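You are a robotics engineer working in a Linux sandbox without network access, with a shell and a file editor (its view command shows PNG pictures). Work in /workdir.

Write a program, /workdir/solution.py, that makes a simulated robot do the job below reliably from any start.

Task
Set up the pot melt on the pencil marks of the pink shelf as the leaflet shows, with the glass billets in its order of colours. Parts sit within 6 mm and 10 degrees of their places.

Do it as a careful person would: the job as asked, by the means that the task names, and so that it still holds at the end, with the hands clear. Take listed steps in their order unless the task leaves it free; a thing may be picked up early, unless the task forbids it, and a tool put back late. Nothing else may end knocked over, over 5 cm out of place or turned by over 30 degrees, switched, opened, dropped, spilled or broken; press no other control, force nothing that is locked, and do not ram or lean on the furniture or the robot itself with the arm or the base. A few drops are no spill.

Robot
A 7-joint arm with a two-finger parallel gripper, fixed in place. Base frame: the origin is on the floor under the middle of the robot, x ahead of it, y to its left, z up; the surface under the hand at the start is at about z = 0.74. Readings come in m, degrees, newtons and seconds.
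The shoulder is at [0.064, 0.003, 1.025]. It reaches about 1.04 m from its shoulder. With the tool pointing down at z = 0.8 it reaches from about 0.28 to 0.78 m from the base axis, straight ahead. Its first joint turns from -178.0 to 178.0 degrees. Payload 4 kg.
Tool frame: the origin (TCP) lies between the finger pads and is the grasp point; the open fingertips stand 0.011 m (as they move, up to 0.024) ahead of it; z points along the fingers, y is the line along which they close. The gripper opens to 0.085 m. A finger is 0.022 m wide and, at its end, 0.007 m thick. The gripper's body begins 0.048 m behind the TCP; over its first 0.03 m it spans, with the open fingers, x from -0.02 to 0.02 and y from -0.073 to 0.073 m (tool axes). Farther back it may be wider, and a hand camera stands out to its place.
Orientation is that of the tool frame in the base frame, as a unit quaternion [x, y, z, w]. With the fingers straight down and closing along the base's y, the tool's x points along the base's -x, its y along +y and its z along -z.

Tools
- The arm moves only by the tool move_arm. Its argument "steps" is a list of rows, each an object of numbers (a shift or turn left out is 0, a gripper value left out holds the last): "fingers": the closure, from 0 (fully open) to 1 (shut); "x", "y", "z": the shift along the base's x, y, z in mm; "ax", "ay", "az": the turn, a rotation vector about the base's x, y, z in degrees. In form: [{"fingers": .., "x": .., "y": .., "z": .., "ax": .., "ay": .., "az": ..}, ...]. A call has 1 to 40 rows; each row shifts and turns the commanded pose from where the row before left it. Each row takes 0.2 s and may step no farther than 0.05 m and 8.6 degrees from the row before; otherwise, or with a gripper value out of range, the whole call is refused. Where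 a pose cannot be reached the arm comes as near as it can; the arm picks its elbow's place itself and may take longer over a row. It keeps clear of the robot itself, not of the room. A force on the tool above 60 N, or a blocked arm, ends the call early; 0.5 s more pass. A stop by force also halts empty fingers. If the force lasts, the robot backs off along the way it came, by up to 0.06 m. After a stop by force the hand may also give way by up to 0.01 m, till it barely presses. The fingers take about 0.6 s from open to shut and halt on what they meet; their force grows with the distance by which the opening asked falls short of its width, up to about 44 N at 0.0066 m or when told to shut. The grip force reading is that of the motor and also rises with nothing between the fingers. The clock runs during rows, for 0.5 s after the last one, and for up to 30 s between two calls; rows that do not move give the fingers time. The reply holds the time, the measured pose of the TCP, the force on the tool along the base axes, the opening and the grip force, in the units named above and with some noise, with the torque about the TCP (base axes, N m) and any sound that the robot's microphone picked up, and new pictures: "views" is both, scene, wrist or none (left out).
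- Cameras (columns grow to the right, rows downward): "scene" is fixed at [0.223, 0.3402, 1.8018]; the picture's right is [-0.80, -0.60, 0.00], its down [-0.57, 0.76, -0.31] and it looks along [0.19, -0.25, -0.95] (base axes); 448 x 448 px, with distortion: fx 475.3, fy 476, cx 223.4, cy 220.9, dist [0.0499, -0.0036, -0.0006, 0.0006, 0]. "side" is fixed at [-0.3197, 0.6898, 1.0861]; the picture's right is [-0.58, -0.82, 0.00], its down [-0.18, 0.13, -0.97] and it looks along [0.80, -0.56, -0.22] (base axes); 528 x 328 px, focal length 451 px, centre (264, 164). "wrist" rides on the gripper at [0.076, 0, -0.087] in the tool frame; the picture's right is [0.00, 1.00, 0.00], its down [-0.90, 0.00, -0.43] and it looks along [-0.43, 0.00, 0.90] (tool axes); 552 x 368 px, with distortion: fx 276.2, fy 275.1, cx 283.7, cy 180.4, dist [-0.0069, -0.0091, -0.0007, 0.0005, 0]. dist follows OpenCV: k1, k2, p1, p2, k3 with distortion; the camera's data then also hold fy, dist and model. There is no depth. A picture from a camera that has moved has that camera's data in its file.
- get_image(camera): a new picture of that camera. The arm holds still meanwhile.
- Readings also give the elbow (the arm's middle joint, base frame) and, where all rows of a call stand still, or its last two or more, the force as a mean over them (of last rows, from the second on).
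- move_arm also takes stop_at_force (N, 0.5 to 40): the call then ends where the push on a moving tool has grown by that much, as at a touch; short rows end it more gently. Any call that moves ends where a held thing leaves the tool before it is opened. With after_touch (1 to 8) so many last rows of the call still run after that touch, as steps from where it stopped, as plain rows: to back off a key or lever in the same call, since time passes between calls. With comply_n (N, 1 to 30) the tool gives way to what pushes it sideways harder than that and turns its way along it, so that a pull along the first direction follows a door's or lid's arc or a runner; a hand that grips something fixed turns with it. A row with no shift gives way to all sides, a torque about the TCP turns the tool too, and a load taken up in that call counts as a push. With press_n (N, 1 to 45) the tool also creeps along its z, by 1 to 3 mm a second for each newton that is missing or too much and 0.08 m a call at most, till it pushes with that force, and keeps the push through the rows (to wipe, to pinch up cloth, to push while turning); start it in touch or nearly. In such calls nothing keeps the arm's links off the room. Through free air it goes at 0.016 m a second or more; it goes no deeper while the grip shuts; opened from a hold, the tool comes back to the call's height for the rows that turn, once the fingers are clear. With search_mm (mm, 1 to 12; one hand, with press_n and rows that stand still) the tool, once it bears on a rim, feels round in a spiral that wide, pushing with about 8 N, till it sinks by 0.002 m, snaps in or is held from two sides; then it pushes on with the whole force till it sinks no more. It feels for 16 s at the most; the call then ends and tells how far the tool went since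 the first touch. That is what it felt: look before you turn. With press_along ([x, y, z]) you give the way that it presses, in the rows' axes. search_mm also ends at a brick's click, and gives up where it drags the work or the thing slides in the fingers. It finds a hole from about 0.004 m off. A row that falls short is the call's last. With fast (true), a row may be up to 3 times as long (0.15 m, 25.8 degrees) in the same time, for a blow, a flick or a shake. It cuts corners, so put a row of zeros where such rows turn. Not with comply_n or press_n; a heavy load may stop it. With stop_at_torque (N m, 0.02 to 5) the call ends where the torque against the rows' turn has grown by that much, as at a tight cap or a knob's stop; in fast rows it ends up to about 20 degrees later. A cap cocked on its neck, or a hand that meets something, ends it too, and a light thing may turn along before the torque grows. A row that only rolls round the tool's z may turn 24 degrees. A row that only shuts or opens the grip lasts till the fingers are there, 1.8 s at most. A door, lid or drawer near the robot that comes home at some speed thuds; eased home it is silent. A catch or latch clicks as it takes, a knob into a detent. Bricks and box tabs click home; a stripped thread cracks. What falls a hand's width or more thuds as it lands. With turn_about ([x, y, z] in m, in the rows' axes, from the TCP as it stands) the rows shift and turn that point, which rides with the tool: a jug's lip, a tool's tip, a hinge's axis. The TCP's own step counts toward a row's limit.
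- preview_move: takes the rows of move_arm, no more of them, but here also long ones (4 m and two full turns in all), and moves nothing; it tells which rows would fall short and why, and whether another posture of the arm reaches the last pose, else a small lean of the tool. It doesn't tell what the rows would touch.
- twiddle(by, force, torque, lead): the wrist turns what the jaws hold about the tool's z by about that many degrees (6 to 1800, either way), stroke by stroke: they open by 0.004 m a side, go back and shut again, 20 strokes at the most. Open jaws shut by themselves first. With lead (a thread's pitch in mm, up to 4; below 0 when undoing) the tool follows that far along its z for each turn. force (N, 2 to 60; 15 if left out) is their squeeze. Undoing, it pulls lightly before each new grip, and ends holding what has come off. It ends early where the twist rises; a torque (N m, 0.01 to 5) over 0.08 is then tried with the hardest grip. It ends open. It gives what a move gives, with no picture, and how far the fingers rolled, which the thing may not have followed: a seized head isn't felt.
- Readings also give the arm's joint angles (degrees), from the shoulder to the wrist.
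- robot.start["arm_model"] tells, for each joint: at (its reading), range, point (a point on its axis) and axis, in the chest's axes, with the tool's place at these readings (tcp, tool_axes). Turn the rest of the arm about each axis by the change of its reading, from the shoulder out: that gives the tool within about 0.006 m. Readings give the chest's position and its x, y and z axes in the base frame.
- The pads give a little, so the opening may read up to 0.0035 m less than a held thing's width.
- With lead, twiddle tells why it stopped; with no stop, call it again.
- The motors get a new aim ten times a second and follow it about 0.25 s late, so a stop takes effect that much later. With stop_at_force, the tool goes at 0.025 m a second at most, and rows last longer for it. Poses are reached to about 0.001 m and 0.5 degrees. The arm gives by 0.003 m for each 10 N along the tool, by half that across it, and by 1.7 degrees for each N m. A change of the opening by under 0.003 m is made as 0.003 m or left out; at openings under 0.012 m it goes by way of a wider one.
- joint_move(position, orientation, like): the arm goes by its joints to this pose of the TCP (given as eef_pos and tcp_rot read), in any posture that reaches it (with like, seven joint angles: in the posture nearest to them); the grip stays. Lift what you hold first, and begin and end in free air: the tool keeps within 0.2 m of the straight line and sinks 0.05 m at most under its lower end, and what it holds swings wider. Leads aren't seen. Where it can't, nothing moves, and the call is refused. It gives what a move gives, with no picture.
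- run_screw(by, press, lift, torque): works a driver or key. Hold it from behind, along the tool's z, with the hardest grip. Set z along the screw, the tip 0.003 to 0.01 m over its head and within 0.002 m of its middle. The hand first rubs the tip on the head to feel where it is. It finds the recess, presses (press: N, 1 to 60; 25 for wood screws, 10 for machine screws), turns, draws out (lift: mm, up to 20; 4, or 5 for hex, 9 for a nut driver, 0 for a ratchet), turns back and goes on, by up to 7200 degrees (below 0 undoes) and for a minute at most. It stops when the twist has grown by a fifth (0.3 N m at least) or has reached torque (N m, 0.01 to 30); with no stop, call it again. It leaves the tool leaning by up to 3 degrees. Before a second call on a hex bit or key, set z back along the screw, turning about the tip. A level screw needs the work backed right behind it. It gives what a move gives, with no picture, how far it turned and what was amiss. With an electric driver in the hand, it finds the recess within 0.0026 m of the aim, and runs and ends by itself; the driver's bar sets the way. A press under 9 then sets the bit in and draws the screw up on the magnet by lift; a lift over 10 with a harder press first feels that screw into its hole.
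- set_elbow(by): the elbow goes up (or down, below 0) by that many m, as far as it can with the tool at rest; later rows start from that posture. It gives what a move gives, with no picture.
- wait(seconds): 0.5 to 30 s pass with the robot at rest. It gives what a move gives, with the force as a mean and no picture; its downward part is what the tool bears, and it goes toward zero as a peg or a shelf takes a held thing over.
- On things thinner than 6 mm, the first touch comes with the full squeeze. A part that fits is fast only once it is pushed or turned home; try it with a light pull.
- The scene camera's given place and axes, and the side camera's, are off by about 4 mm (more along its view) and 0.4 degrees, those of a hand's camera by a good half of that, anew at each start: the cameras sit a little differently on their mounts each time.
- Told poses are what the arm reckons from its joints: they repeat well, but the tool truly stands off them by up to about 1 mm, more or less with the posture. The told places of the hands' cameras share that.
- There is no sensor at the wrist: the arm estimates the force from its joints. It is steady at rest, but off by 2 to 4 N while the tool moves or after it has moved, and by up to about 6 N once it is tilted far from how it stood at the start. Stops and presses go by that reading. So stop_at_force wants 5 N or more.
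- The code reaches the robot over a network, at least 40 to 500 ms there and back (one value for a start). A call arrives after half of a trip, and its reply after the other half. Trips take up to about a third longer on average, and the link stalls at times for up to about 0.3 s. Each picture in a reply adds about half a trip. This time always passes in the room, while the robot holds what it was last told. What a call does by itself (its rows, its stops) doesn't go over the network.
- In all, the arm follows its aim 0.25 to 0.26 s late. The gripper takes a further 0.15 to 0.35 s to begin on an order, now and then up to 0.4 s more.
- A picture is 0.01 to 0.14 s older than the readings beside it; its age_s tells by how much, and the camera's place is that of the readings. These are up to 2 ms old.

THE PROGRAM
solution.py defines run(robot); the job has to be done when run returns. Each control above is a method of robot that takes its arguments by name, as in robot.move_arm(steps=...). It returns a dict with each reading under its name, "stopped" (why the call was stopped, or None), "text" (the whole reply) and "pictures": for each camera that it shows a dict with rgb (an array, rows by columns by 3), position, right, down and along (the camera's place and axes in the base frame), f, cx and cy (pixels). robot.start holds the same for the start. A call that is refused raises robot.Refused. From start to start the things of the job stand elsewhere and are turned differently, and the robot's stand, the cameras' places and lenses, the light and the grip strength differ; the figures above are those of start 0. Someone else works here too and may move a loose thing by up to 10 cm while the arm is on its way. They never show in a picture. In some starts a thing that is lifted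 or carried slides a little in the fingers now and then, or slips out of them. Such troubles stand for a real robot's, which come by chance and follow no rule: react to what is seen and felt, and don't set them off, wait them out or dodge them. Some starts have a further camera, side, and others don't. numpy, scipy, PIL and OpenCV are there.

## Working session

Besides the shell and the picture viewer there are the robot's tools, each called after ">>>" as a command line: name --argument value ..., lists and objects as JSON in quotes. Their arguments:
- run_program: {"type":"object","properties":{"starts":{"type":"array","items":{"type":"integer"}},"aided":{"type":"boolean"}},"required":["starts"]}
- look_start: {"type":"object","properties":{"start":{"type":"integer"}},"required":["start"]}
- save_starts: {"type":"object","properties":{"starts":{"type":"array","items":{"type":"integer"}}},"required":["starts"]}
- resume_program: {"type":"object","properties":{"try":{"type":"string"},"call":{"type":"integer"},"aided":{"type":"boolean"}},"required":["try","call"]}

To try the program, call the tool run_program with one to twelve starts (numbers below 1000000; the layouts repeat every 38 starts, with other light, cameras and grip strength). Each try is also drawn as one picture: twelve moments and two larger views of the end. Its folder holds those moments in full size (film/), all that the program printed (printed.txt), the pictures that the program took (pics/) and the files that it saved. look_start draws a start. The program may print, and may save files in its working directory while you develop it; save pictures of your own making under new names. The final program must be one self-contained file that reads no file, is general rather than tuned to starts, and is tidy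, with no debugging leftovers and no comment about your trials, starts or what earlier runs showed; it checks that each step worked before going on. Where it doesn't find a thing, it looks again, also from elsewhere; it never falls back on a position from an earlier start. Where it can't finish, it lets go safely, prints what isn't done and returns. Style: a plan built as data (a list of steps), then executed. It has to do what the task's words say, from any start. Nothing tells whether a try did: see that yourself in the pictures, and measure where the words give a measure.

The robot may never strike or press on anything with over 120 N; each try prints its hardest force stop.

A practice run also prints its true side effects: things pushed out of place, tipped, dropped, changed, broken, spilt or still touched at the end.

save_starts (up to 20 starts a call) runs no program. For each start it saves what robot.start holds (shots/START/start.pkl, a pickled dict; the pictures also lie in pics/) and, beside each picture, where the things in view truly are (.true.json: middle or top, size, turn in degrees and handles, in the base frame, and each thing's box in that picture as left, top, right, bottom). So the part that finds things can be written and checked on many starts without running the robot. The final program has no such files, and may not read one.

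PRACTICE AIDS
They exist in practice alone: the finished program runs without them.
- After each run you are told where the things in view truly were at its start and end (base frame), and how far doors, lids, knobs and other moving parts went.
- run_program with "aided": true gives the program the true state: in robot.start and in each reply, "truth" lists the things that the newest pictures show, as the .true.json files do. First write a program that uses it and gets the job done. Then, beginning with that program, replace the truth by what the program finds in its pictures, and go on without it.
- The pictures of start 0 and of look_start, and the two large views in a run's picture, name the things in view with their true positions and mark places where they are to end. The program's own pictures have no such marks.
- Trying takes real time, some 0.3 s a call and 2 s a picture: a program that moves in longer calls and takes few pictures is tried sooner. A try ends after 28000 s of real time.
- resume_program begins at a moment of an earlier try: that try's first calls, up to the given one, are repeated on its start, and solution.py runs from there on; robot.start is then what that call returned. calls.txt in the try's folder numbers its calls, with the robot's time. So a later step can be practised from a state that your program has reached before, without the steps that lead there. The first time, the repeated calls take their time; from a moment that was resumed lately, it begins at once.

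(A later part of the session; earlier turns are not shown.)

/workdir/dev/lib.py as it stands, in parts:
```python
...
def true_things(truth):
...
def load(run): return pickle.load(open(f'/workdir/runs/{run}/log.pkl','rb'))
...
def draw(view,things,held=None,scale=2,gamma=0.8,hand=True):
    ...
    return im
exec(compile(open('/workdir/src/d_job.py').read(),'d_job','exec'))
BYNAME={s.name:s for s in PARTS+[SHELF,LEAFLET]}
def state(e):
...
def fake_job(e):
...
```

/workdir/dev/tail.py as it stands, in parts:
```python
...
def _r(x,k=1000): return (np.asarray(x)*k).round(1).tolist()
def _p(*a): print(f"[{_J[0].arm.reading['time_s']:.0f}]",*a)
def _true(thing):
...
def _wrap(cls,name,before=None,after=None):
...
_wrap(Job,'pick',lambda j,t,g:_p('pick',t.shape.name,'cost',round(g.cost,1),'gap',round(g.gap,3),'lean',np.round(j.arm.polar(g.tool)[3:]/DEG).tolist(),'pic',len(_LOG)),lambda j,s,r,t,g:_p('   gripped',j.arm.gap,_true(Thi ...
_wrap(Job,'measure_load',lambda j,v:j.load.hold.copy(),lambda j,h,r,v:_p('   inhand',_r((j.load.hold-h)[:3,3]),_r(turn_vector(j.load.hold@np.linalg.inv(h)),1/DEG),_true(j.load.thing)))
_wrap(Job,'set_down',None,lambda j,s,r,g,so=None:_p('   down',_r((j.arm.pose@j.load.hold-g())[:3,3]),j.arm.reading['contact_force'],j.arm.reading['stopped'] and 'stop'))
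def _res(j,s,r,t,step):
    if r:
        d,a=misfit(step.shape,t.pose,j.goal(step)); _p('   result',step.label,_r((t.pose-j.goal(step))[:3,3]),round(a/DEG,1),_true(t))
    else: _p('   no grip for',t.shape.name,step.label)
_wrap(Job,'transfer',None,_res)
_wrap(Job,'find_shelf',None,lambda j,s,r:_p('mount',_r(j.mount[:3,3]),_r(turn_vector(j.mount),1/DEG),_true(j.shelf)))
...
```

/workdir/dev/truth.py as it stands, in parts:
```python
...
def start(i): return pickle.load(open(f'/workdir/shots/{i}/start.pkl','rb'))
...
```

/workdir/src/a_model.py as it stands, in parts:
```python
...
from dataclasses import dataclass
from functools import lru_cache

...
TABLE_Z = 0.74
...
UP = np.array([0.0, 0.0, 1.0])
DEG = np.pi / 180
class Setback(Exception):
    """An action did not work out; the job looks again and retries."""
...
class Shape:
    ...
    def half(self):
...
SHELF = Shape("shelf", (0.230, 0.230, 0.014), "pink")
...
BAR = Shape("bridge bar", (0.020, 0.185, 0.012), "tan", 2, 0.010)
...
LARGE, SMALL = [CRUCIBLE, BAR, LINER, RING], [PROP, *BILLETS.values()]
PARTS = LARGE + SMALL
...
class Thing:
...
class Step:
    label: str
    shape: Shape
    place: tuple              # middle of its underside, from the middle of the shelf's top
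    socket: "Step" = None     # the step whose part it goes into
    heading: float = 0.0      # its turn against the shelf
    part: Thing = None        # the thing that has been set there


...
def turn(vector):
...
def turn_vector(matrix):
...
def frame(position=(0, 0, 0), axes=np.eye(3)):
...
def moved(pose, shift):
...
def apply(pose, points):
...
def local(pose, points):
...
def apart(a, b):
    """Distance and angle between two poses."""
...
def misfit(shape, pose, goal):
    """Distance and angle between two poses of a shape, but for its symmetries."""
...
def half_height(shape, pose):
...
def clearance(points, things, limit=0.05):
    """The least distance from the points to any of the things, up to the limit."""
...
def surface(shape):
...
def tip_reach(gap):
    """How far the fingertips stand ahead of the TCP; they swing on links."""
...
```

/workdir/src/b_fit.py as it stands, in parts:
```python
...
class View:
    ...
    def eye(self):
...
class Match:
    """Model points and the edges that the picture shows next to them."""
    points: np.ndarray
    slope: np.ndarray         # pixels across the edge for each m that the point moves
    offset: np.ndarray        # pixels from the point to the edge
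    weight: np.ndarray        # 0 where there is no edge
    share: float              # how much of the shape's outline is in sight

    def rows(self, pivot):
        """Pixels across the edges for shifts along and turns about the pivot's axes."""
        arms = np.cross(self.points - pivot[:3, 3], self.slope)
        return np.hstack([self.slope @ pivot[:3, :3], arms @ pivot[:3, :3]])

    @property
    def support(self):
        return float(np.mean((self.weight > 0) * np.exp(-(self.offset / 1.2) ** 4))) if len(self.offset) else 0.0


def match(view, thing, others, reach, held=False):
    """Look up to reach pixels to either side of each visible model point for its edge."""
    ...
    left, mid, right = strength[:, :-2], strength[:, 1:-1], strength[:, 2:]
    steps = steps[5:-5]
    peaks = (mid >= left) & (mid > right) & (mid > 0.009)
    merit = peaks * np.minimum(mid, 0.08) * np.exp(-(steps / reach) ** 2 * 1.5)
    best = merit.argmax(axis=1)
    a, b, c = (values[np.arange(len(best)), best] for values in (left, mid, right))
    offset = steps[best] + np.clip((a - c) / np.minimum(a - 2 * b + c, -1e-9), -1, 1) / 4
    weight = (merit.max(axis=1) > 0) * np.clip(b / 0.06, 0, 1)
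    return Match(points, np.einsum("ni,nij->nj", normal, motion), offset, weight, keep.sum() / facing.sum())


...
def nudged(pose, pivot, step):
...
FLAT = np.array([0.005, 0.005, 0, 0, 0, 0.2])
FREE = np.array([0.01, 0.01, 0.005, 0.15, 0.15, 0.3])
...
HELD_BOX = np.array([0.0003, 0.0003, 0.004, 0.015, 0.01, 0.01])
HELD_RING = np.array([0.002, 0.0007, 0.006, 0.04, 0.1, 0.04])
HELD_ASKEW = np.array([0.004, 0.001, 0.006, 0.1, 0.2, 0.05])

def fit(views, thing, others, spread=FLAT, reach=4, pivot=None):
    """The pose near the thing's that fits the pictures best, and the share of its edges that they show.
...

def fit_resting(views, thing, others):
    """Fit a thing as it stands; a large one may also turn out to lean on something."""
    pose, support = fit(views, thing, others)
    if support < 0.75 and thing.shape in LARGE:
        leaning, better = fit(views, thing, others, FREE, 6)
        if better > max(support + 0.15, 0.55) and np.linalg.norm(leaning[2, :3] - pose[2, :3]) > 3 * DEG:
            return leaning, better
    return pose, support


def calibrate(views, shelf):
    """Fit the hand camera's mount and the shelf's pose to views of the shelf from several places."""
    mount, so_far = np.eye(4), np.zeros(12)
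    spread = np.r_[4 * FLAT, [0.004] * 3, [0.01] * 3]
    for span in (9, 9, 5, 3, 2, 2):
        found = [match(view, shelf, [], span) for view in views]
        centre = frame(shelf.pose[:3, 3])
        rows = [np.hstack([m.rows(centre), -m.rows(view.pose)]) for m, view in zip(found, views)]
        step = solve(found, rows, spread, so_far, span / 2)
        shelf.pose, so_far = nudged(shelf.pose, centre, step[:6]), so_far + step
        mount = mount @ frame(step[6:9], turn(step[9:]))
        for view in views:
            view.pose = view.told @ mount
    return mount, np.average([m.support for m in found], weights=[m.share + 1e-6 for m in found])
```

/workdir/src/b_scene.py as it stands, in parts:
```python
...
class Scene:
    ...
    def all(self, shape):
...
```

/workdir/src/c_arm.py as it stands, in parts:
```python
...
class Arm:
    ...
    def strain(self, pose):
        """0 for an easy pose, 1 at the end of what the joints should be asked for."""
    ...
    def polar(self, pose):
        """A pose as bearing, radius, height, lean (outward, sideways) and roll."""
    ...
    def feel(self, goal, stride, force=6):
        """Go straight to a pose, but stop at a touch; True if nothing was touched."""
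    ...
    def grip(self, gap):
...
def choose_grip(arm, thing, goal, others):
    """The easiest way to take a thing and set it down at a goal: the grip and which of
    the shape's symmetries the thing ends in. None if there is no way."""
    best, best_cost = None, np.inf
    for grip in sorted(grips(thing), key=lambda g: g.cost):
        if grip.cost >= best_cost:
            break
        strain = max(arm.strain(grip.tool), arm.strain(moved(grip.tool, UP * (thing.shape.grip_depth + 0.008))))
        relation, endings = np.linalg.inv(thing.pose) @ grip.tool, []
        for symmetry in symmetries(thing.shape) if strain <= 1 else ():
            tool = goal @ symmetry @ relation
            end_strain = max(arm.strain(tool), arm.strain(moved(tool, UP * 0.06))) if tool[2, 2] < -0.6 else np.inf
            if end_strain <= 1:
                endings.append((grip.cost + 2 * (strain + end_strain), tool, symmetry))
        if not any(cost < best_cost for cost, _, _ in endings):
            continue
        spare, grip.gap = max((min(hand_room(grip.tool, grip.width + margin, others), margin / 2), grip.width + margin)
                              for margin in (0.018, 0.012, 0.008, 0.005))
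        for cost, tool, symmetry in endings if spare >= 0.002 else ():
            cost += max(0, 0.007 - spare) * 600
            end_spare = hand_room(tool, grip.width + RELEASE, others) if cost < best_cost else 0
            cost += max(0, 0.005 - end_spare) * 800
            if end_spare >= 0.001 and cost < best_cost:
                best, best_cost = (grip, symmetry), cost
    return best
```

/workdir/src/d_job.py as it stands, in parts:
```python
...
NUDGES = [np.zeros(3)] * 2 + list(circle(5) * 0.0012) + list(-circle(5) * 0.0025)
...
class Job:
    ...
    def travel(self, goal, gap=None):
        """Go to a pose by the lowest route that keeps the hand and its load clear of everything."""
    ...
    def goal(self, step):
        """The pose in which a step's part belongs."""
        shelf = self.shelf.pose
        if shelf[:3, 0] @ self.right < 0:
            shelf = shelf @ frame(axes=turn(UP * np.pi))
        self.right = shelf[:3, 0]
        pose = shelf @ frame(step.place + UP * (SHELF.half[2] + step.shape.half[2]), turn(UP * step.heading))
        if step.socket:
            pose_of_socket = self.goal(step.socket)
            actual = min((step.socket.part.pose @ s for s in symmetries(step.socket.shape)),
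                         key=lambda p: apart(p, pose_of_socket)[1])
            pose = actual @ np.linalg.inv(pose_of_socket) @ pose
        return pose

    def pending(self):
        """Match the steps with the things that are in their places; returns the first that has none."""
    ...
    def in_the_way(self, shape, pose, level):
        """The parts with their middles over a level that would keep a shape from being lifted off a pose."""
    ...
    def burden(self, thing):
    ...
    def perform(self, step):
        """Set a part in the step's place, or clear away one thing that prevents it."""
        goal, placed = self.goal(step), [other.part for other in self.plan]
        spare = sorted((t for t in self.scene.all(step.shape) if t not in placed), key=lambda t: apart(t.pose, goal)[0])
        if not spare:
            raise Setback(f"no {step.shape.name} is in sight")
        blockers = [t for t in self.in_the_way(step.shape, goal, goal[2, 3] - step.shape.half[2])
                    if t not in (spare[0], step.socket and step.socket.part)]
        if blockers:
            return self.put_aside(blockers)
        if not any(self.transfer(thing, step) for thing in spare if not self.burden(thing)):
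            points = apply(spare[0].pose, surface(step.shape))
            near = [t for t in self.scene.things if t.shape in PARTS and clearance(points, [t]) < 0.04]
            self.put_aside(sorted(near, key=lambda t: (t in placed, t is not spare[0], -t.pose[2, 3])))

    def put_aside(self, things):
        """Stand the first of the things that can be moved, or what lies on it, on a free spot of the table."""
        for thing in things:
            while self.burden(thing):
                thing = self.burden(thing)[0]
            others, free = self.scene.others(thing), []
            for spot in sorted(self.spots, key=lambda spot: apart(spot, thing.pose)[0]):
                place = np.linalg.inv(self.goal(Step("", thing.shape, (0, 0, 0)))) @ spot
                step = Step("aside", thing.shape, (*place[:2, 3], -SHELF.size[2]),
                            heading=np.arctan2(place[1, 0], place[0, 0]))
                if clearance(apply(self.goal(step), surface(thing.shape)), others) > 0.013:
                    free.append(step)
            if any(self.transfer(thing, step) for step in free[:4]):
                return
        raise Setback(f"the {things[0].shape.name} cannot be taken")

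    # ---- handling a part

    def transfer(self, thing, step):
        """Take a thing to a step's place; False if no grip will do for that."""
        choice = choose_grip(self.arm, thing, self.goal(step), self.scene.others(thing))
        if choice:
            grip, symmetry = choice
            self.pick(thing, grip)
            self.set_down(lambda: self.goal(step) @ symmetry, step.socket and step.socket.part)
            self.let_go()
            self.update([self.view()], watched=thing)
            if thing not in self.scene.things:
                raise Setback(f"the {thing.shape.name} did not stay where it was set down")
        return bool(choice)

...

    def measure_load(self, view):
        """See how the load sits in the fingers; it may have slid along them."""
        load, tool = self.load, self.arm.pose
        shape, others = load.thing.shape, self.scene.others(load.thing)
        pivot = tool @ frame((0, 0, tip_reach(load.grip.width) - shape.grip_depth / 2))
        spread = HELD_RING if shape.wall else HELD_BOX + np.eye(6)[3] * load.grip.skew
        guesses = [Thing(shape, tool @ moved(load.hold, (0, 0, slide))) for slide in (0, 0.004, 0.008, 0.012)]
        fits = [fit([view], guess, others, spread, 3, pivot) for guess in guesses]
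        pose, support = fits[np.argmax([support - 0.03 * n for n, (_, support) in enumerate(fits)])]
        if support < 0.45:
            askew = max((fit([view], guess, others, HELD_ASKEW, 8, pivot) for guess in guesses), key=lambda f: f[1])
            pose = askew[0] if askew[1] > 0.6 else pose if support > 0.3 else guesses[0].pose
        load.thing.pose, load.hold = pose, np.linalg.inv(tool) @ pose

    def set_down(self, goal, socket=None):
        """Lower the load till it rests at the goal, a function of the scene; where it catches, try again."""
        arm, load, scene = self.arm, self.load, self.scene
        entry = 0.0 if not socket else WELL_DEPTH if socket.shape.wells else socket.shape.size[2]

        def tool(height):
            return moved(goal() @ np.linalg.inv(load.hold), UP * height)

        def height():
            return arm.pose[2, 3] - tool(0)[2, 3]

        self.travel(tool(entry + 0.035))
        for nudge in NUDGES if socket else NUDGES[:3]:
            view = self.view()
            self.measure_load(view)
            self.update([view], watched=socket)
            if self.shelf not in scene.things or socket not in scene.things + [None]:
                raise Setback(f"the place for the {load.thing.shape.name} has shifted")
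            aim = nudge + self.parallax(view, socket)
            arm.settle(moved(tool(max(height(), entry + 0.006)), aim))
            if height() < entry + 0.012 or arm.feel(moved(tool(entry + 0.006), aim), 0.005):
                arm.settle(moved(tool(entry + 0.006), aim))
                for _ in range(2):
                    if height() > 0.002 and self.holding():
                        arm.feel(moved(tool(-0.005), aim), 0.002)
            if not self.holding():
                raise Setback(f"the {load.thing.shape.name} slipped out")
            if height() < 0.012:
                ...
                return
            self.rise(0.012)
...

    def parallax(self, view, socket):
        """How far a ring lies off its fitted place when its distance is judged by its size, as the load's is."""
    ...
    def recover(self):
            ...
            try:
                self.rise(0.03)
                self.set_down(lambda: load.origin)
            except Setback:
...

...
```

```bash
cd /workdir && python - <<'EOF'
p='src/a_model.py'; s=open(p).read()
s=s.replace('''    heading: float = 0.0      # its turn against the shelf
''',''); open(p,'w').write(s)

p='src/c_arm.py'; s=open(p).read()
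s=s.replace('''            end_strain = max(arm.strain(tool), arm.strain(moved(tool, UP * 0.06))) if tool[2, 2] < -0.6 else np.inf
            if end_strain <= 1:
                endings.append((grip.cost + 2 * (strain + end_strain), tool, symmetry))
''','''            lean = np.arccos(np.clip(-tool[2, 2], -1, 1)) / DEG
            end_strain = max(arm.strain(tool), arm.strain(moved(tool, UP * 0.06))) if lean < 73 else np.inf
            if end_strain <= 1:
                endings.append((grip.cost + 2 * (strain + end_strain) + max(lean - 45, 0) / 8, tool, symmetry))
''')
open(p,'w').write(s)

p='src/b_fit.py'; s=open(p).read()
s=s.replace('''        if better > max(support + 0.15, 0.55) and np.linalg.norm(leaning[2, :3] - pose[2, :3]) > 3 * DEG:
''','''        if better > max(support + 0.15, 0.55) and np.linalg.norm(leaning[2, :3] - pose[2, :3]) > 3 * DEG \\
                and leaning[2, 3] - half_height(thing.shape, leaning) > TABLE_Z - 0.004:
''')
s=s.replace('''    share: float              # how much of the shape's outline is in sight
''','''    share: float              # how much of the shape's outline is in sight
    votes: np.ndarray = None  # how much each point counts toward the support
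''')
s=s.replace('''        return float(np.mean((self.weight > 0) * np.exp(-(self.offset / 1.2) ** 4))) if len(self.offset) else 0.0
''','''        on_edge = (self.weight > 0) * np.exp(-(self.offset / 1.2) ** 4)
        return np.average(on_edge, weights=self.votes) if len(on_edge) else 0.0
''')
s=s.replace('''    return Match(points, np.einsum("ni,nij->nj", normal, motion), offset, weight, keep.sum() / facing.sum())
''','''    votes = None
    if held and not thing.shape.wall:   # the few edges that run from pad to pad show a slide best
        crosswise = np.abs(along @ view.tool[:3, 1]) > 0.7
        votes = np.where(crosswise, 2 / max(crosswise.sum(), 1), 1 / max((~crosswise).sum(), 1))
    return Match(points, np.einsum("ni,nij->nj", normal, motion), offset, weight, keep.sum() / facing.sum(), votes)
''')
s=s.replace('''def calibrate(''','''def fit_held(view, shape, hold, skew, others):
    """The pose of a held shape in the tool frame; it may have slid along the fingers and turned between them."""
    reach = tip_reach(view.gap)
    depth = reach - apply(hold, surface(shape))[:, 2].min()
    spread = HELD_RING if shape.wall else HELD_BOX + np.eye(6)[3] * skew
    best, best_value = hold, 0.35
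    for tilts in ((0,), (8, -8, 16, -16, 24, -24, 32, -32)):
        for slide, tilt in itertools.product(np.arange(0, max(min(depth, shape.grip_depth), 0.001), 0.003), tilts):
            pinch = frame((0, 0, reach - (min(depth, shape.grip_depth) - slide) / 2))
            guess = nudged(moved(hold, (0, 0, slide)), pinch, np.eye(6)[4] * tilt * DEG)
            pose, support = fit([view], Thing(shape, view.tool @ guess), others,
                                HELD_ASKEW if tilt else spread, 3, view.tool @ pinch)
            value = support - 0.06 * (slide > 0) - 0.2 * (tilt != 0)
            if value > best_value:
                best, best_value = np.linalg.inv(view.tool) @ pose, value
        if best_value > 0.55:
            break
    return best


def calibrate(''')
s=s.replace("HELD_ASKEW = np.array([0.004, 0.001, 0.006, 0.1, 0.2, 0.05])","HELD_ASKEW = np.array([0.001, 0.0005, 0.003, 0.03, 0.08, 0.02])")
open(p,'w').write(s)

p='src/d_job.py'; s=open(p).read()
a=s.index("    def measure_load"); b=s.index("    def set_down")
s=s[:a]+s[b:]
s=s.replace('''        self.travel(tool(entry + 0.035))
        for nudge in NUDGES if socket else NUDGES[:3]:
            view = self.view()
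            self.measure_load(view)
''','''        self.travel(tool(entry + 0.035))
        for nudge in NUDGES if socket else NUDGES[:3]:
            view = self.view()
            load.hold = fit_held(view, load.thing.shape, load.hold, load.grip.skew, scene.others(load.thing))
            load.thing.pose = arm.pose @ load.hold
''')
s=s.replace('''            aim = nudge + self.parallax(view, socket)
''','''            aim = nudge + self.parallax(view, socket)
            if apart(arm.pose, tool(0))[1] > 6 * DEG:
                self.travel(tool(entry + 0.035))
''').replace("arm.feel(moved(tool(-0.005), aim), 0.002)","arm.feel(moved(tool(-0.012), aim), 0.002)")
s=s.replace("frame(step.place + UP * (SHELF.half[2] + step.shape.half[2]), turn(UP * step.heading))","frame(step.place + UP * (SHELF.half[2] + step.shape.half[2]))")
s=s.replace('''        blockers = [t for t in self.in_the_way(step.shape, goal, goal[2, 3] - step.shape.half[2])
                    if t not in (spare[0], step.socket and step.socket.part)]
''','''        socket = step.socket and step.socket.part
        blockers = [t for t in self.in_the_way(step.shape, goal, goal[2, 3] - step.shape.half[2])
                    if t not in (spare[0], socket)]
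''').replace("if not any(self.transfer(thing, step) for thing in spare if not self.burden(thing)):","if not any(self.transfer(t, partial(self.goal, step), socket) for t in spare if not self.burden(t)):")
a=s.index("    def put_aside"); b=s.index("    # ---- handling a part")
s=s[:a]+'''    def free_places(self, thing):
        """Poses for a thing on free spots of the table: upright, and else as it lies but turned."""
        shape, others = thing.shape, self.scene.others(thing)
        spots = sorted(self.spots, key=lambda spot: apart(spot, self.shelf.pose)[0])
        for lying in (False, True) if abs(thing.pose[2, 2]) < 0.5 else (False,):
            poses = [frame((*spot[:2, 3], TABLE_Z), turn(UP * a * DEG) @ (thing.pose if lying else spot)[:3, :3])
                     for spot in spots for a in (90, 45)[:1 + lying]]
            poses = [moved(pose, UP * half_height(shape, pose)) for pose in poses]
            yield from [pose for pose in poses if clearance(apply(pose, surface(shape)), others) > 0.013][:6]

    def put_aside(self, things):
        """Move the first of the things that can be moved, or what lies on it, to a free spot of the table."""
        for thing in things:
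            while self.burden(thing):
                thing = self.burden(thing)[0]
            if any(self.transfer(thing, pose.copy) for pose in self.free_places(thing)):
                return
        raise Setback(f"the {things[0].shape.name} cannot be taken")

'''.replace("(90, 45)[:1 + lying]","((90, 45) if lying else (0,))")+s[b:]
s=s.replace('''    def transfer(self, thing, step):
        """Take a thing to a step's place; False if no grip will do for that."""
        choice = choose_grip(self.arm, thing, self.goal(step), self.scene.others(thing))''','''    def transfer(self, thing, goal, socket=None):
        """Take a thing to the pose that goal() gives; False if no grip will do for that."""
        choice = choose_grip(self.arm, thing, goal(), self.scene.others(thing))''').replace("self.set_down(lambda: self.goal(step) @ symmetry, step.socket and step.socket.part)","self.set_down(lambda: goal() @ symmetry, socket)")
s=s.replace('"""Lower the load till it rests at the goal, a function of the scene; where it catches, try again."""','"""Lower the load till it rests at the pose that goal() gives; where it catches, try again."""').replace("self.set_down(lambda: load.origin)","self.set_down(load.origin.copy)")
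open(p,'w').write(s)
p='src/a_model.py'; s=open(p).read()
s=s.replace("from functools import lru_cache","from functools import lru_cache, partial"); open(p,'w').write(s)
p='dev/tail.py'; s=open(p).read()
a=s.index("_wrap(Job,'measure_load'"); b=s.index("_wrap(Job,'set_down'")
s=s[:a]+'''_fh=fit_held
def fit_held(v,shape,hold,*a):
    h=_fh(v,shape,hold,*a); _p('   inhand',_r((h-hold)[:3,3]),_r(turn_vector(h@np.linalg.inv(hold)),1/DEG),_true(Thing(shape,v.tool@h)),'pic',len(_LOG)-1); return h
'''+s[b:]
a=s.index("def _res("); b=s.index("_wrap(Job,'transfer'")
s=s[:a]+'''def _res(j,s,r,t,goal,so=None):
    if r:
        d,a=misfit(t.shape,t.pose,goal()); _p('   result',_r((t.pose-goal())[:3,3]),round(a/DEG,1),_true(t))
    else: _p('   no grip for',t.shape.name)
'''+s[b:]
open(p,'w').write(s)
EOF
cd dev; cat > t22.py <<'EOF'
from lib import *
from collections import defaultdict
R=defaultdict(list); t0=time.time(); n=0
for run in ['009_start100','009_start101','009_start102','009_start103']:
    L=load(run)
    for k,e in enumerate(L):
        if e['held'] is None or L[k-1]['held'] is not None: continue
        v,T,h=state(e); o=[t for t in T if t is not h]
        tr=min((t for t in true_things(e['truth']) if t.shape is h.shape),key=lambda t:apart(t.pose,h.pose)[0])
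        for d in (0,0.003,0.007,0.012):
            if d>h.shape.grip_depth-0.003: continue
            H=fit_held(v,h.shape,moved(e['hold'],(0,0,-d)),0,o); n+=1
            err=(H[:3,3]-local(v.tool,tr.pose[:3,3]))*1000; ang=turn_vector(H@np.linalg.inv(e['hold']))/DEG
            if tr.tilt>3 or np.abs(err).max()>3: print(run,k,h.shape.name,d,'tilt',tr.tilt,err,ang)
            else: R[h.shape.name[-6:]].append(np.r_[err,ang])
for k,a in R.items(): print(k,len(a),np.mean(a,0),np.std(a,0))
print((time.time()-t0)/n)
EOF
python t22.py; cat > t23.py <<'EOF'
from lib import *
rng=np.random.default_rng(int(sys.argv[1]))
from collections import Counter
C=Counter(); t0=time.time()
for run,k in (('009_start103',30),('009_start102',54),('009_start101',20),('009_start100',64)):
  e=load(run)[k]
  for it in range(12):
    j,v,h=fake_job(e); st=j.pending(); j.spots=[p for n,p in load(run)[12]['things'] if BYNAME[n] in PARTS]
    t=[t for t in j.scene.all(st.shape) if t not in [s.part for s in j.plan]][0]
    while True:
        b=j.arm.polar(j.shelf.pose)[0]+rng.uniform(-.8,.8); r=rng.uniform(.3,.85)
        t.pose=frame((r*np.cos(b),r*np.sin(b),TABLE_Z+t.shape.half[0]),turn(UP*rng.uniform(0,6.3))@turn((np.pi/2,0,0)))
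        if clearance(apply(t.pose,surface(t.shape)),j.scene.others(t))>0.002: break
    seq=[]; start=t.pose.copy()
    def transfer(thing,goal,socket=None):
        c=choose_grip(j.arm,thing,goal(),j.scene.others(thing))
        if c: seq.append((thing.shape.name[-4:],round(c[0].cost),round(np.arccos(-(goal()@c[1]@np.linalg.inv(thing.pose)@c[0].tool)[2,2])/DEG))); thing.pose=goal()@c[1]
        return bool(c)
    j.transfer=transfer; t1=time.time()
    try:
        while j.pending() is st and len(seq)<5: j.perform(st)
    except Setback as x: seq.append(str(x))
    print(run[-3:],round(r,2),round(abs(start[:2,2]@(np.cos(b),np.sin(b))),1),seq,round(time.time()-t1))
EOF
python t23.py 0
```

```text
009_start100 28 prop 0 tilt 23 [  0.41   0.17 -21.4 ] [0.48 0.62 0.03]
009_start100 28 prop 0.003 tilt 23 [  0.41   0.19 -21.43] [0.49 0.61 0.03]
009_start100 28 prop 0.007 tilt 23 [  0.37   0.2  -21.34] [0.5  0.63 0.04]
009_start100 28 prop 0.012 tilt 23 [  0.37   0.22 -21.35] [0.49 0.62 0.02]
009_start100 46 bridge bar 0 tilt 8 [-5.12 -0.22  1.77] [-0.13  0.25 -0.14]
009_start100 46 bridge bar 0.003 tilt 8 [-5.13 -0.22  1.71] [-0.13  0.26 -0.13]
009_start100 46 bridge bar 0.007 tilt 8 [-5.14 -0.22  1.65] [-0.13  0.26 -0.13]
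009_start100 50 bridge bar 0 tilt 12 [-1.71  1.44  1.79] [1.06 0.35 0.26]
009_start100 50 bridge bar 0.003 tilt 12 [-1.71  1.53  1.77] [1.01 0.35 0.38]
009_start100 50 bridge bar 0.007 tilt 12 [-1.7   1.55  1.52] [0.92 0.38 0.41]
009_start100 58 yellow billet 0 tilt 0 [ 1.16 -0.25  9.81] [ 0.38 -0.   -0.02]
009_start100 58 yellow billet 0.003 tilt 0 [ 1.26 -0.17 -4.37] [ 0.25  0.35 -0.04]
009_start100 58 yellow billet 0.007 tilt 0 [ 1.26 -0.17 -4.37] [ 0.26  0.35 -0.04]
009_start100 58 yellow billet 0.012 tilt 0 [ 1.26 -0.17 -4.37] [ 0.28  0.34 -0.04]
009_start100 66 white billet 0.003 tilt 0 [ 0.46 -0.47 -4.28] [-0.44  0.6   0.04]
009_start100 66 white billet 0.012 tilt 0 [ 0.42 -0.48 -4.22] [-0.43  0.61  0.05]
009_start101 58 red billet 0.003 tilt 0 [-0.95  1.05 -3.07] [-0.58  0.26  0.06]
009_start101 58 red billet 0.007 tilt 0 [-0.93  1.02 -3.11] [-0.62  0.25  0.06]
009_start101 58 red billet 0.012 tilt 0 [-0.96  1.03 -3.06] [-0.55  0.26  0.08]
009_start101 62 white billet 0.003 tilt 1 [ 0.64  0.2  -4.09] [-0.15  0.51  0.02]
009_start101 62 white billet 0.007 tilt 1 [ 0.62  0.2  -4.08] [-0.15  0.53  0.03]
009_start101 62 white billet 0.012 tilt 1 [ 0.61  0.2  -4.07] [-0.15  0.54  0.04]
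009_start102 12 steel ring 0.007 tilt 1 [ 0.65  0.21 -6.23] [ 1.55  0.28 -0.29]
009_start102 20 prop 0.003 tilt 0 [-1.17 -0.1  -3.35] [-0.35 -0.21  0.13]
009_start102 20 prop 0.007 tilt 0 [-1.17 -0.12 -3.36] [-0.32 -0.24  0.13]
009_start102 20 prop 0.012 tilt 0 [-1.16 -0.12 -3.36] [-0.28 -0.2   0.16]
009_start102 60 teal billet 0 tilt 0 [0.66 0.41 7.44] [-0.38  0.01  0.11]
009_start102 60 teal billet 0.012 tilt 0 [0.66 0.4  7.45] [-0.33  0.01  0.14]
l ring 15 [-0.59 -0.17 -0.73 -0.29 -0.15 -0.46] [0.46 0.37 0.5  0.21 0.63 0.48]
 liner 12 [-0.54  0.28 -0.96  0.16 -0.03 -0.07] [0.77 0.46 0.44 0.25 0.11 0.34]
prop 57 [-1.51  0.1   0.34 -0.1  -0.35  0.06] [0.57 0.47 0.85 0.2  0.28 0.13]
ucible 12 [-0.47  0.32  0.12  0.48  0.32 -0.12] [0.36 0.84 0.79 0.38 0.47 0.09]
billet 34 [-0.94  0.11  0.33 -0.22 -0.25  0.05] [0.75 0.55 1.8  0.19 0.37 0.03]
ge bar 12 [-0.69 -0.06  0.2  -0.02 -0.38  0.07] [0.83 0.6  0.54 0.1  0.31 0.09]
0.07151958381428439
103 0.75 0.5 [('prop', 3, 50)] 0
103 0.75 1.0 [('prop', 6, 55)] 0
103 0.32 0.2 [('prop', 4, 45)] 0
103 0.77 0.1 [('prop', 6, 50)] 0
103 0.67 0.7 [('prop', 4, 55)] 1
103 0.68 0.5 [('prop', 3, 50)] 0
103 0.51 0.2 [('prop', 4, 45)] 0
103 0.42 0.5 [('prop', 4, 45)] 0
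103 0.76 1.0 [('prop', 2, 60)] 0
103 0.38 0.7 [('prop', 2, 70)] 0
103 0.43 0.8 [('prop', 4, 45)] 0
103 0.55 0.2 [('prop', 4, 45)] 0
102 0.36 0.7 [('llet', 8, 50), ('llet', 1, 15)] 2
102 0.83 0.6 [('llet', 5, 40), ('llet', 1, 15)] 1
102 0.84 0.7 [('llet', 3, 50), ('llet', 1, 15)] 2
102 0.83 0.1 [('llet', 6, 14), ('llet', 8, 55), ('llet', 1, 15)] 3
102 0.56 0.8 [('llet', 3, 50), ('llet', 1, 15)] 2
102 0.81 0.9 [('llet', 3, 55), ('llet', 1, 15)] 1
102 0.7 1.0 [('llet', 8, 60), ('llet', 0, 0)] 3
102 0.7 0.7 [('llet', 3, 55), ('llet', 1, 15)] 1
102 0.58 0.8 [('llet', 3, 50), ('llet', 1, 15)] 2
102 0.76 0.9 [('llet', 3, 55), ('llet', 1, 15)] 1
102 0.42 0.2 [('llet', 3, 55), ('llet', 1, 15)] 3
102 0.62 0.6 [('llet', 3, 55), ('llet', 1, 15)] 3
101 0.5 0.2 [('iner', 0, 30), ('iner', 0, 40), ('iner', 0, 0), ('iner', 0, 40), ('iner', 0, 0)] 1
101 0.53 1.0 [('iner', 0, 40), ('iner', 0, 30), ('iner', 0, 30), ('iner', 0, 30), ('iner', 0, 30)] 1
101 0.5 1.0 [('iner', 0, 0), ('iner', 0, 40), ('iner', 0, 10), ('iner', 0, 40), ('iner', 0, 30)] 1
101 0.37 1.0 [('iner', 0, 40), ('iner', 0, 30), ('iner', 0, 30), ('iner', 0, 30), ('iner', 0, 30)] 1
101 0.51 0.5 [('iner', 0, 0), ('iner', 0, 30), ('iner', 0, 30), ('iner', 0, 30), ('iner', 0, 30)] 1
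101 0.58 1.0 [('iner', 0, 40), ('iner', 0, 10), ('iner', 0, 40), ('iner', 0, 30), ('iner', 0, 30)] 1
101 0.47 0.6 [('iner', 0, 10), ('iner', 0, 10), ('iner', 0, 10), ('iner', 0, 10), ('iner', 0, 10)] 1
101 0.75 0.6 [('iner', 0, 30), ('iner', 0, 30), ('iner', 0, 30), ('iner', 0, 30), ('iner', 0, 30)] 1
101 0.44 0.5 [('iner', 0, 10), ('iner', 0, 10), ('iner', 0, 30), ('iner', 0, 30), ('iner', 0, 30)] 1
101 0.8 0.7 [('iner', 0, 25), ('iner', 0, 35), ('iner', 0, 25), ('iner', 0, 40), ('iner', 0, 10)] 1
101 0.67 0.9 [('iner', 0, 10), ('iner', 0, 10), ('iner', 0, 10), ('iner', 0, 10), ('iner', 0, 10)] 1
101 0.63 0.1 [('iner', 0, 30), ('iner', 0, 30), ('iner', 0, 30), ('iner', 0, 30), ('iner', 0, 30)] 1
100 0.57 1.0 [('llet', 2, 60), ('llet', 0, 0)] 1
100 0.51 0.2 [('llet', 4, 45), ('llet', 0, 0)] 3
100 0.35 1.0 [('llet', 4, 45), ('llet', 0, 0)] 1
100 0.56 1.0 [('llet', 2, 65), ('llet', 0, 0)] 1
100 0.8 0.3 [('llet', 6, 50), ('llet', 0, 0)] 1
100 0.34 0.7 [('llet', 4, 45), ('llet', 0, 0)] 1
100 0.57 0.1 [('llet', 4, 45), ('llet', 0, 0)] 4
100 0.47 0.3 [('llet', 4, 45), ('llet', 0, 0)] 3
100 0.62 0.9 [('llet', 2, 65), ('llet', 0, 0)] 1
100 0.57 1.0 [('llet', 2, 65), ('llet', 0, 0)] 1
100 0.83 1.0 [('llet', 6, 55), ('llet', 0, 0)] 1
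100 0.75 0.0 [('llet', 2, 70), ('llet', 0, 0)] 2
```

```bash
cd /workdir/dev && grep -A5 "pick bridge" ../runs/009_start100/printed.txt | cut -c1-150; cat > t21.py <<'EOF'
from lib import *
ims=[]
for run,ks in (('009_start100',(46,47,50,58)),):
    L=load(run)
    for k in ks:
        v,T,h=state(L[k]); ims.append(cv2.resize(draw(v,[h] if h else [t for t in T if t.shape is BAR],h,scale=2,gamma=0.6),None,fx=.75,fy=.75,interpolation=cv2.INTER_AREA))
        print(k,L[k]['gap'],[(t['centre'],t['tilt'],t['yaw']) for t in L[k]['truth'] if t['name']=='bridge bar'],L[k]['tool'][:3,2])
cv2.imwrite('../v/a.png',np.vstack([np.hstack(ims[:2]),np.hstack(ims[2:])]))
EOF
python t21.py
```

```text
[317] pick bridge bar cost 0.0 gap 0.038 lean [-8.0, 2.0, 75.0] pic 44
[330]    gripped 0.0208 err [2.8, -4.1, -1.6] tilt 0
[335]    inhand [-0.0, -0.2, 0.3] [-0.1, 0.3, -0.1] err [-3.3, 3.9, -1.7] tilt 8
[346]    down [-0.3, 0.6, -0.8] [-0.7, 2.2, 1.2] stop
[349]    result bar 1 on its props [-0.9, 1.4, -0.0] 0.2 err [-5.0, 4.6, -0.0] tilt 0
[349] pick bridge bar cost 7.4 gap 0.038 lean [8.0, -2.0, 78.0] pic 48
[364]    gripped 0.0204 err [0.4, -0.0, -0.6] tilt 0
[372]    inhand [-0.2, 0.4, 1.3] [3.6, 0.2, 0.1] err [-2.1, 0.7, -1.7] tilt 12
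[380]    down [0.4, 0.3, -0.8] [-0.3, 1.4, 0.5] stop
[384]    result bar 2 on its props [1.4, -0.5, 0.1] 0.8 err [-1.3, -0.0, 0.1] tilt 0
[384] pick crucible cost 0.0 gap 0.056 lean [0.0, 0.0, 27.0] pic 52
46 0.0208 [([0.438, 0.32, 0.846], 8, -137.0), ([0.379, 0.605, 0.746], 0, 53.0)] [-0.01 -0.   -1.  ]
47 0.0275 [([0.438, 0.322, 0.81], 0, -137.0), ([0.379, 0.605, 0.746], 0, 53.0)] [-0.01  0.02 -1.  ]
50 0.0199 [([0.438, 0.322, 0.81], 0, -137.0), ([0.524, 0.406, 0.846], 12, -138.0)] [ 0.07  0.18 -0.98]
58 0.0181 [([0.438, 0.322, 0.81], 0, -137.0), ([0.525, 0.406, 0.81], 0, -138.0)] [ 0.   -0.01 -1.  ]
```

View /workdir/v/a.png

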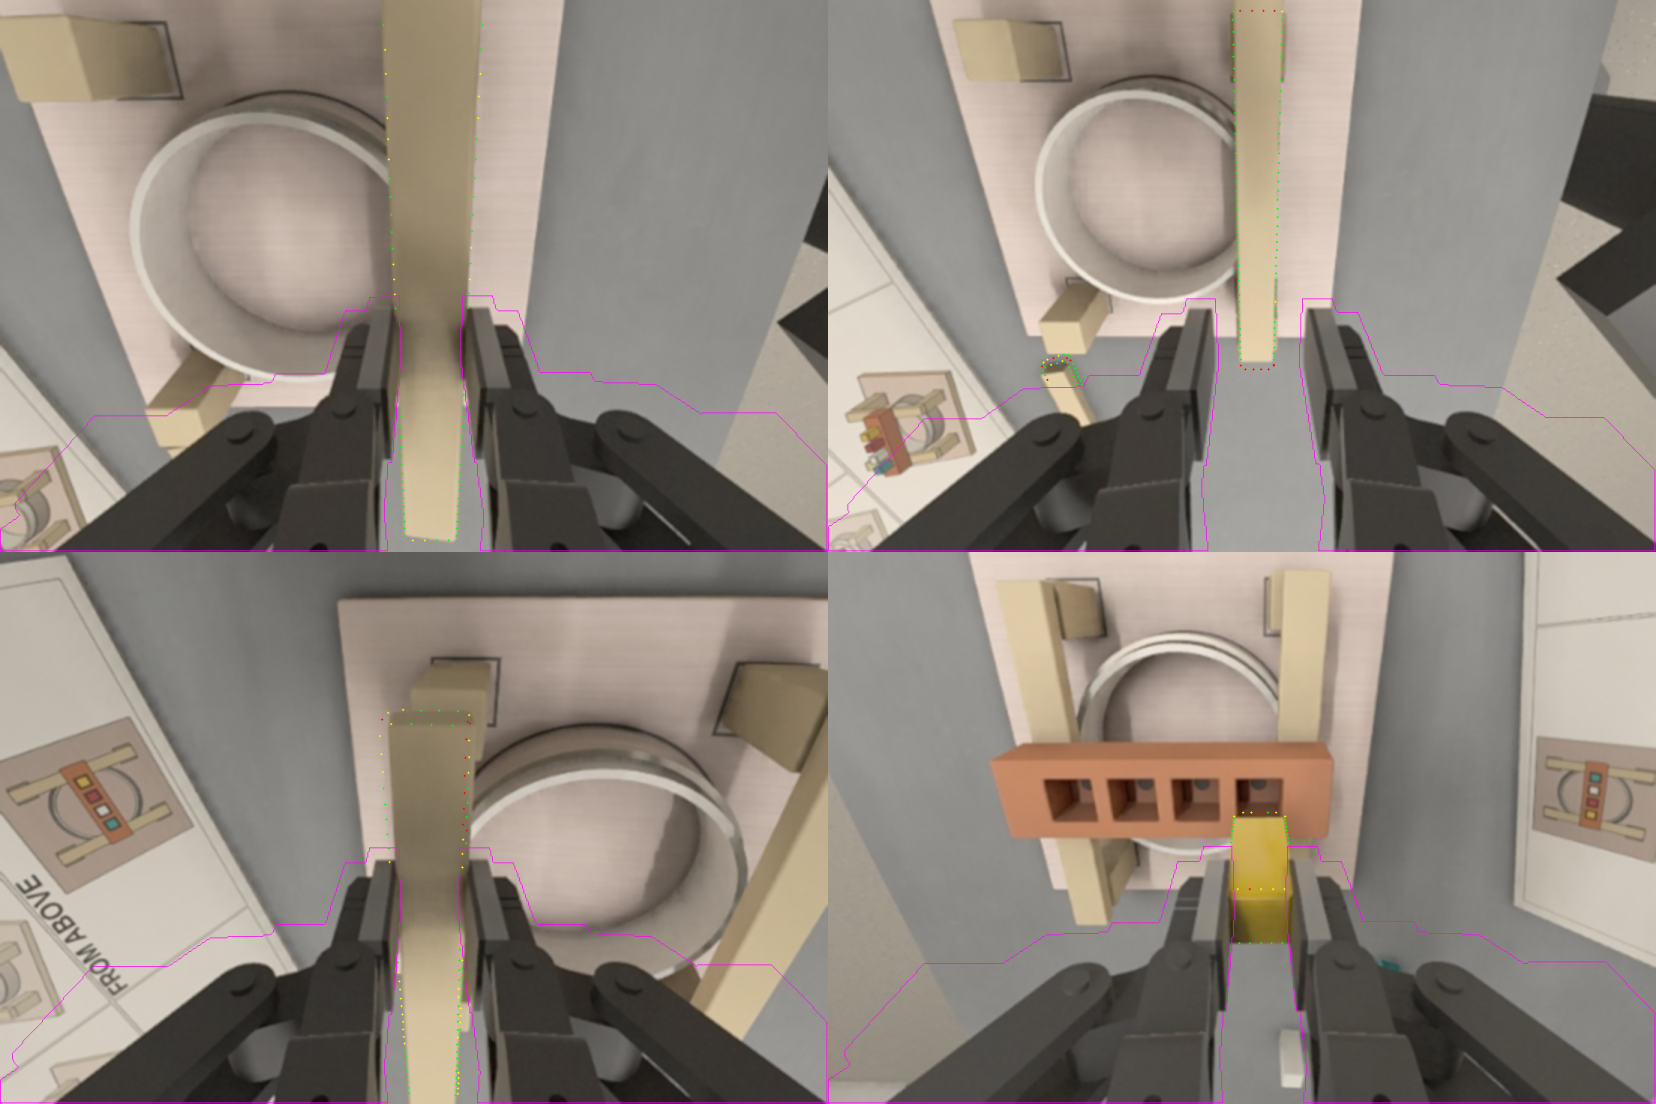

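```bash
cd /workdir && python - <<'EOF'
p='src/b_fit.py'; s=open(p).read()
a=s.index("def fit_resting"); b=s.index("def calibrate(")
s=s[:a]+'''def best_fit(views, shape, guesses, others, spread=FLAT, reach=4, pivot=None):
    """The best of the fits from several guesses; the first guess is the likeliest."""
    fits = [fit(views, Thing(shape, guess), others, spread, reach, pivot) for guess in guesses]
    return fits[np.argmax([support - 0.1 * (n > 0) for n, (_, support) in enumerate(fits)])]


def fit_resting(views, thing, others):
    """Fit a thing as it stands; a large one may also turn out to lean on its neighbour."""
    shape = thing.shape
    shifts = (0, 0.005, -0.005, 0.01, -0.01) if shape is BAR else (0,)
    pose, support = best_fit(views, shape, [thing.pose @ frame((0, y, 0)) for y in shifts], others)
    if support < 0.75 and shape in LARGE and clearance(apply(pose, surface(shape)) + UP * 0.003, others) < 0:
        leaning, better = fit(views, Thing(shape, pose), others, FREE, 6)
        if better > max(support + 0.1, 0.5):
            return leaning, better
    return pose, support


def fit_held(view, shape, hold, skew, others):
    """The pose of a held shape in the tool frame; it may have slid along the fingers."""
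    pinch = view.tool @ frame((0, 0, tip_reach(view.gap) - shape.grip_depth / 2))
    spread = HELD_RING if shape.wall else HELD_BOX + np.eye(6)[3] * skew
    guesses = [view.tool @ moved(hold, (0, 0, slide)) for slide in np.arange(0, shape.grip_depth, 0.003)]
    pose, support = best_fit([view], shape, guesses, others, spread, 4, pinch)
    return np.linalg.inv(view.tool) @ pose if support > 0.4 else hold


'''+s[b:]
s=s.replace("HELD_ASKEW = np.array([0.001, 0.0005, 0.003, 0.03, 0.08, 0.02])\n","")
s=s.replace('''    if held and not thing.shape.wall:   # the few edges that run from pad to pad show a slide best
        crosswise = np.abs(along @ view.tool[:3, 1]) > 0.7
        votes = np.where(crosswise, 2 / max(crosswise.sum(), 1), 1 / max((~crosswise).sum(), 1))
''','''    if thing.shape is BAR or held and not thing.shape.wall:   # only its few short edges show a shift along it
        short = np.abs(along @ (view.tool[:3, 1] if held else thing.pose[:3, 0])) > 0.7
        votes = np.where(short, 1 / max(short.sum(), 4), 1 / max((~short).sum(), 1))
''')
open(p,'w').write(s)
EOF
cd dev; cat > t22.py <<'EOF'
from lib import *
import lib
from collections import defaultdict
D=[]
for run in ['009_start100','009_start101','009_start102','009_start103']:
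    L=load(run)
    for k,e in enumerate(L):
        if e['held'] is None or L[k-1]['held'] is not None: continue
        v,T,h=state(e); o=[t for t in T if t is not h]
        tr=min((t for t in true_things(e['truth']) if t.shape is h.shape),key=lambda t:apart(t.pose,h.pose)[0])
        if tr.tilt<3 and not h.shape.wall: D.append((run,k,v,h,o,tr,e['hold']))
print('as grasped',np.mean([(H[:3,3]-local(v.tool,tr.pose[:3,3]))*1000 for _,_,v,h,o,tr,H in D],0),np.std([(H[:3,3]-local(v.tool,tr.pose[:3,3]))*1000 for _,_,v,h,o,tr,H in D],0))
for sp in ([.0003,.0003,.001,.015,.01,.01],[.0005,.0003,.0007,.015,.01,.01],[.0005,.0003,.0015,.015,.005,.01],[.001,.0003,.0007,.015,.005,.01],[.0002,.0003,.0004,.01,.003,.01]):
    lib.HELD_BOX[:]=sp; R=defaultdict(list); bad=[]
    for run,k,v,h,o,tr,H0 in D:
        for d in (0,0.0045,0.008):
            if d>h.shape.grip_depth-0.003: continue
            H=fit_held(v,h.shape,moved(H0,(0,0,-d)),0,o)
            err=(H[:3,3]-local(v.tool,tr.pose[:3,3]))*1000
            if np.abs(err).max()>4: bad.append((run[-3:],k,d,round(err[2])))
            else: R[d>0].append(err)
    print(sp,bad)
    for k,a in R.items(): print('    ',k,len(a),np.mean(a,0),np.std(a,0))
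EOF
python t22.py; cat > t24.py <<'EOF'
from lib import *
R=[]
for run in ['009_start100','009_start101','009_start102','009_start103']:
    L=load(run)
    for k,e in enumerate(L):
        if k<10: continue
        v,T,h=state(e); TT=true_things(e['truth'])
        for t in TT:
            if t.shape is not BAR or t.tilt>1 or t.pose[2,3]>0.812: continue
            o=[x for x in TT if x is not t]; sh=match(v,t,o,2).share
            if sh<0.5: continue
            r=[]
            for d in (0,0.007,0.03):
                p,s=fit_resting([v],Thing(BAR,t.pose@frame((0,d,0))),o); r+=[s,local(t.pose,p[:3,3])[1]*1000]
            R.append([t.pose[2,3]>0.8,sh,*r])
            if r[0]<0.6 or abs(r[1])>3: print(run,k,e['tag'],np.array(R[-1]))
R=np.array(R)
for f in (0,1):
    a=R[R[:,0]==f]; print(len(a)); print(np.percentile(a,[0,5,25,50,75,95,100],axis=0))
EOF
python t24.py
```

```text
as grasped [-0.8  -0.03  0.07] [0.8  0.62 0.37]
[0.0003, 0.0003, 0.001, 0.015, 0.01, 0.01] [('100', 58, 0.0045, -4), ('100', 58, 0.008, -5), ('101', 38, 0.008, -7), ('101', 62, 0.0045, -4), ('101', 62, 0.008, -4), ('102', 60, 0.008, 8)]
     False 34 [-1.02  0.11  0.61] [0.84 0.55 0.77]
     True 58 [-1.2   0.14  0.15] [0.8  0.56 1.61]
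[0.0005, 0.0003, 0.0007, 0.015, 0.01, 0.01] [('100', 58, 0.0045, -4), ('100', 58, 0.008, -5), ('101', 62, 0.0045, -4), ('101', 62, 0.008, -5), ('102', 52, 0, 4), ('102', 60, 0.008, 8)]
     False 33 [-1.17  0.1   0.67] [0.9  0.55 0.8 ]
     True 59 [-1.43  0.11  0.51] [0.98 0.57 1.91]
[0.0005, 0.0003, 0.0015, 0.015, 0.005, 0.01] [('100', 58, 0.0045, -4), ('100', 58, 0.008, -5), ('101', 62, 0.0045, -4), ('101', 62, 0.008, -5), ('102', 60, 0.008, 8)]
     False 34 [-1.19  0.11  0.83] [0.89 0.55 0.78]
     True 59 [-1.39  0.12  0.41] [0.88 0.56 1.69]
[0.001, 0.0003, 0.0007, 0.015, 0.005, 0.01] [('100', 58, 0.0045, -4), ('100', 58, 0.008, -5), ('101', 62, 0.0045, -4), ('101', 62, 0.008, -7), ('102', 52, 0, 5), ('102', 60, 0.0045, 8)]
     False 33 [-1.39  0.09  0.89] [0.88 0.55 0.9 ]
     True 59 [-1.72  0.11  0.92] [1.11 0.56 1.91]
[0.0002, 0.0003, 0.0004, 0.01, 0.003, 0.01] [('100', 38, 0.008, 19), ('100', 58, 0.0045, -4), ('100', 58, 0.008, -5), ('100', 66, 0.008, -5), ('101', 58, 0.0045, -4), ('101', 62, 0.0045, -4), ('101', 62, 0.008, -5), ('102', 52, 0.0045, -5), ('102', 60, 0.0045, 8), ('102', 60, 0.008, 7)]
     False 34 [-0.84  0.11  0.29] [0.79 0.55 0.49]
     True 54 [-1.12  0.09 -0.01] [0.67 0.58 1.7 ]
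44
[[ 0.    0.5   0.62 -1.31  0.59 -4.43  0.32 15.74]
 [ 0.    0.53  0.77 -1.3   0.74 -1.32  0.34 17.46]
 [ 0.    0.59  0.88 -0.99  0.88 -1.07  0.43 26.44]
 [ 0.    0.83  0.93 -0.56  0.92 -0.75  0.5  30.  ]
 [ 0.    1.    0.99  0.11  0.99  0.09  0.56 30.57]
 [ 0.    1.    1.    1.11  1.    2.68  0.74 32.49]
 [ 0.    1.    1.    2.68  1.    7.    0.95 40.1 ]]
69
[[ 1.    0.51  0.81 -2.6   0.71 -1.69  0.29 14.96]
 [ 1.    0.58  0.86 -1.44  0.84 -1.43  0.31 19.34]
 [ 1.    0.7   0.92 -1.1   0.92 -1.09  0.36 28.68]
 [ 1.    0.77  0.94 -0.76  0.94 -0.74  0.41 29.88]
 [ 1.    0.79  0.96 -0.47  0.96 -0.4   0.53 31.61]
 [ 1.    1.    0.98 -0.18  0.98  0.09  0.73 37.9 ]
 [ 1.    1.    1.    0.15  1.    7.56  0.83 42.21]]
```

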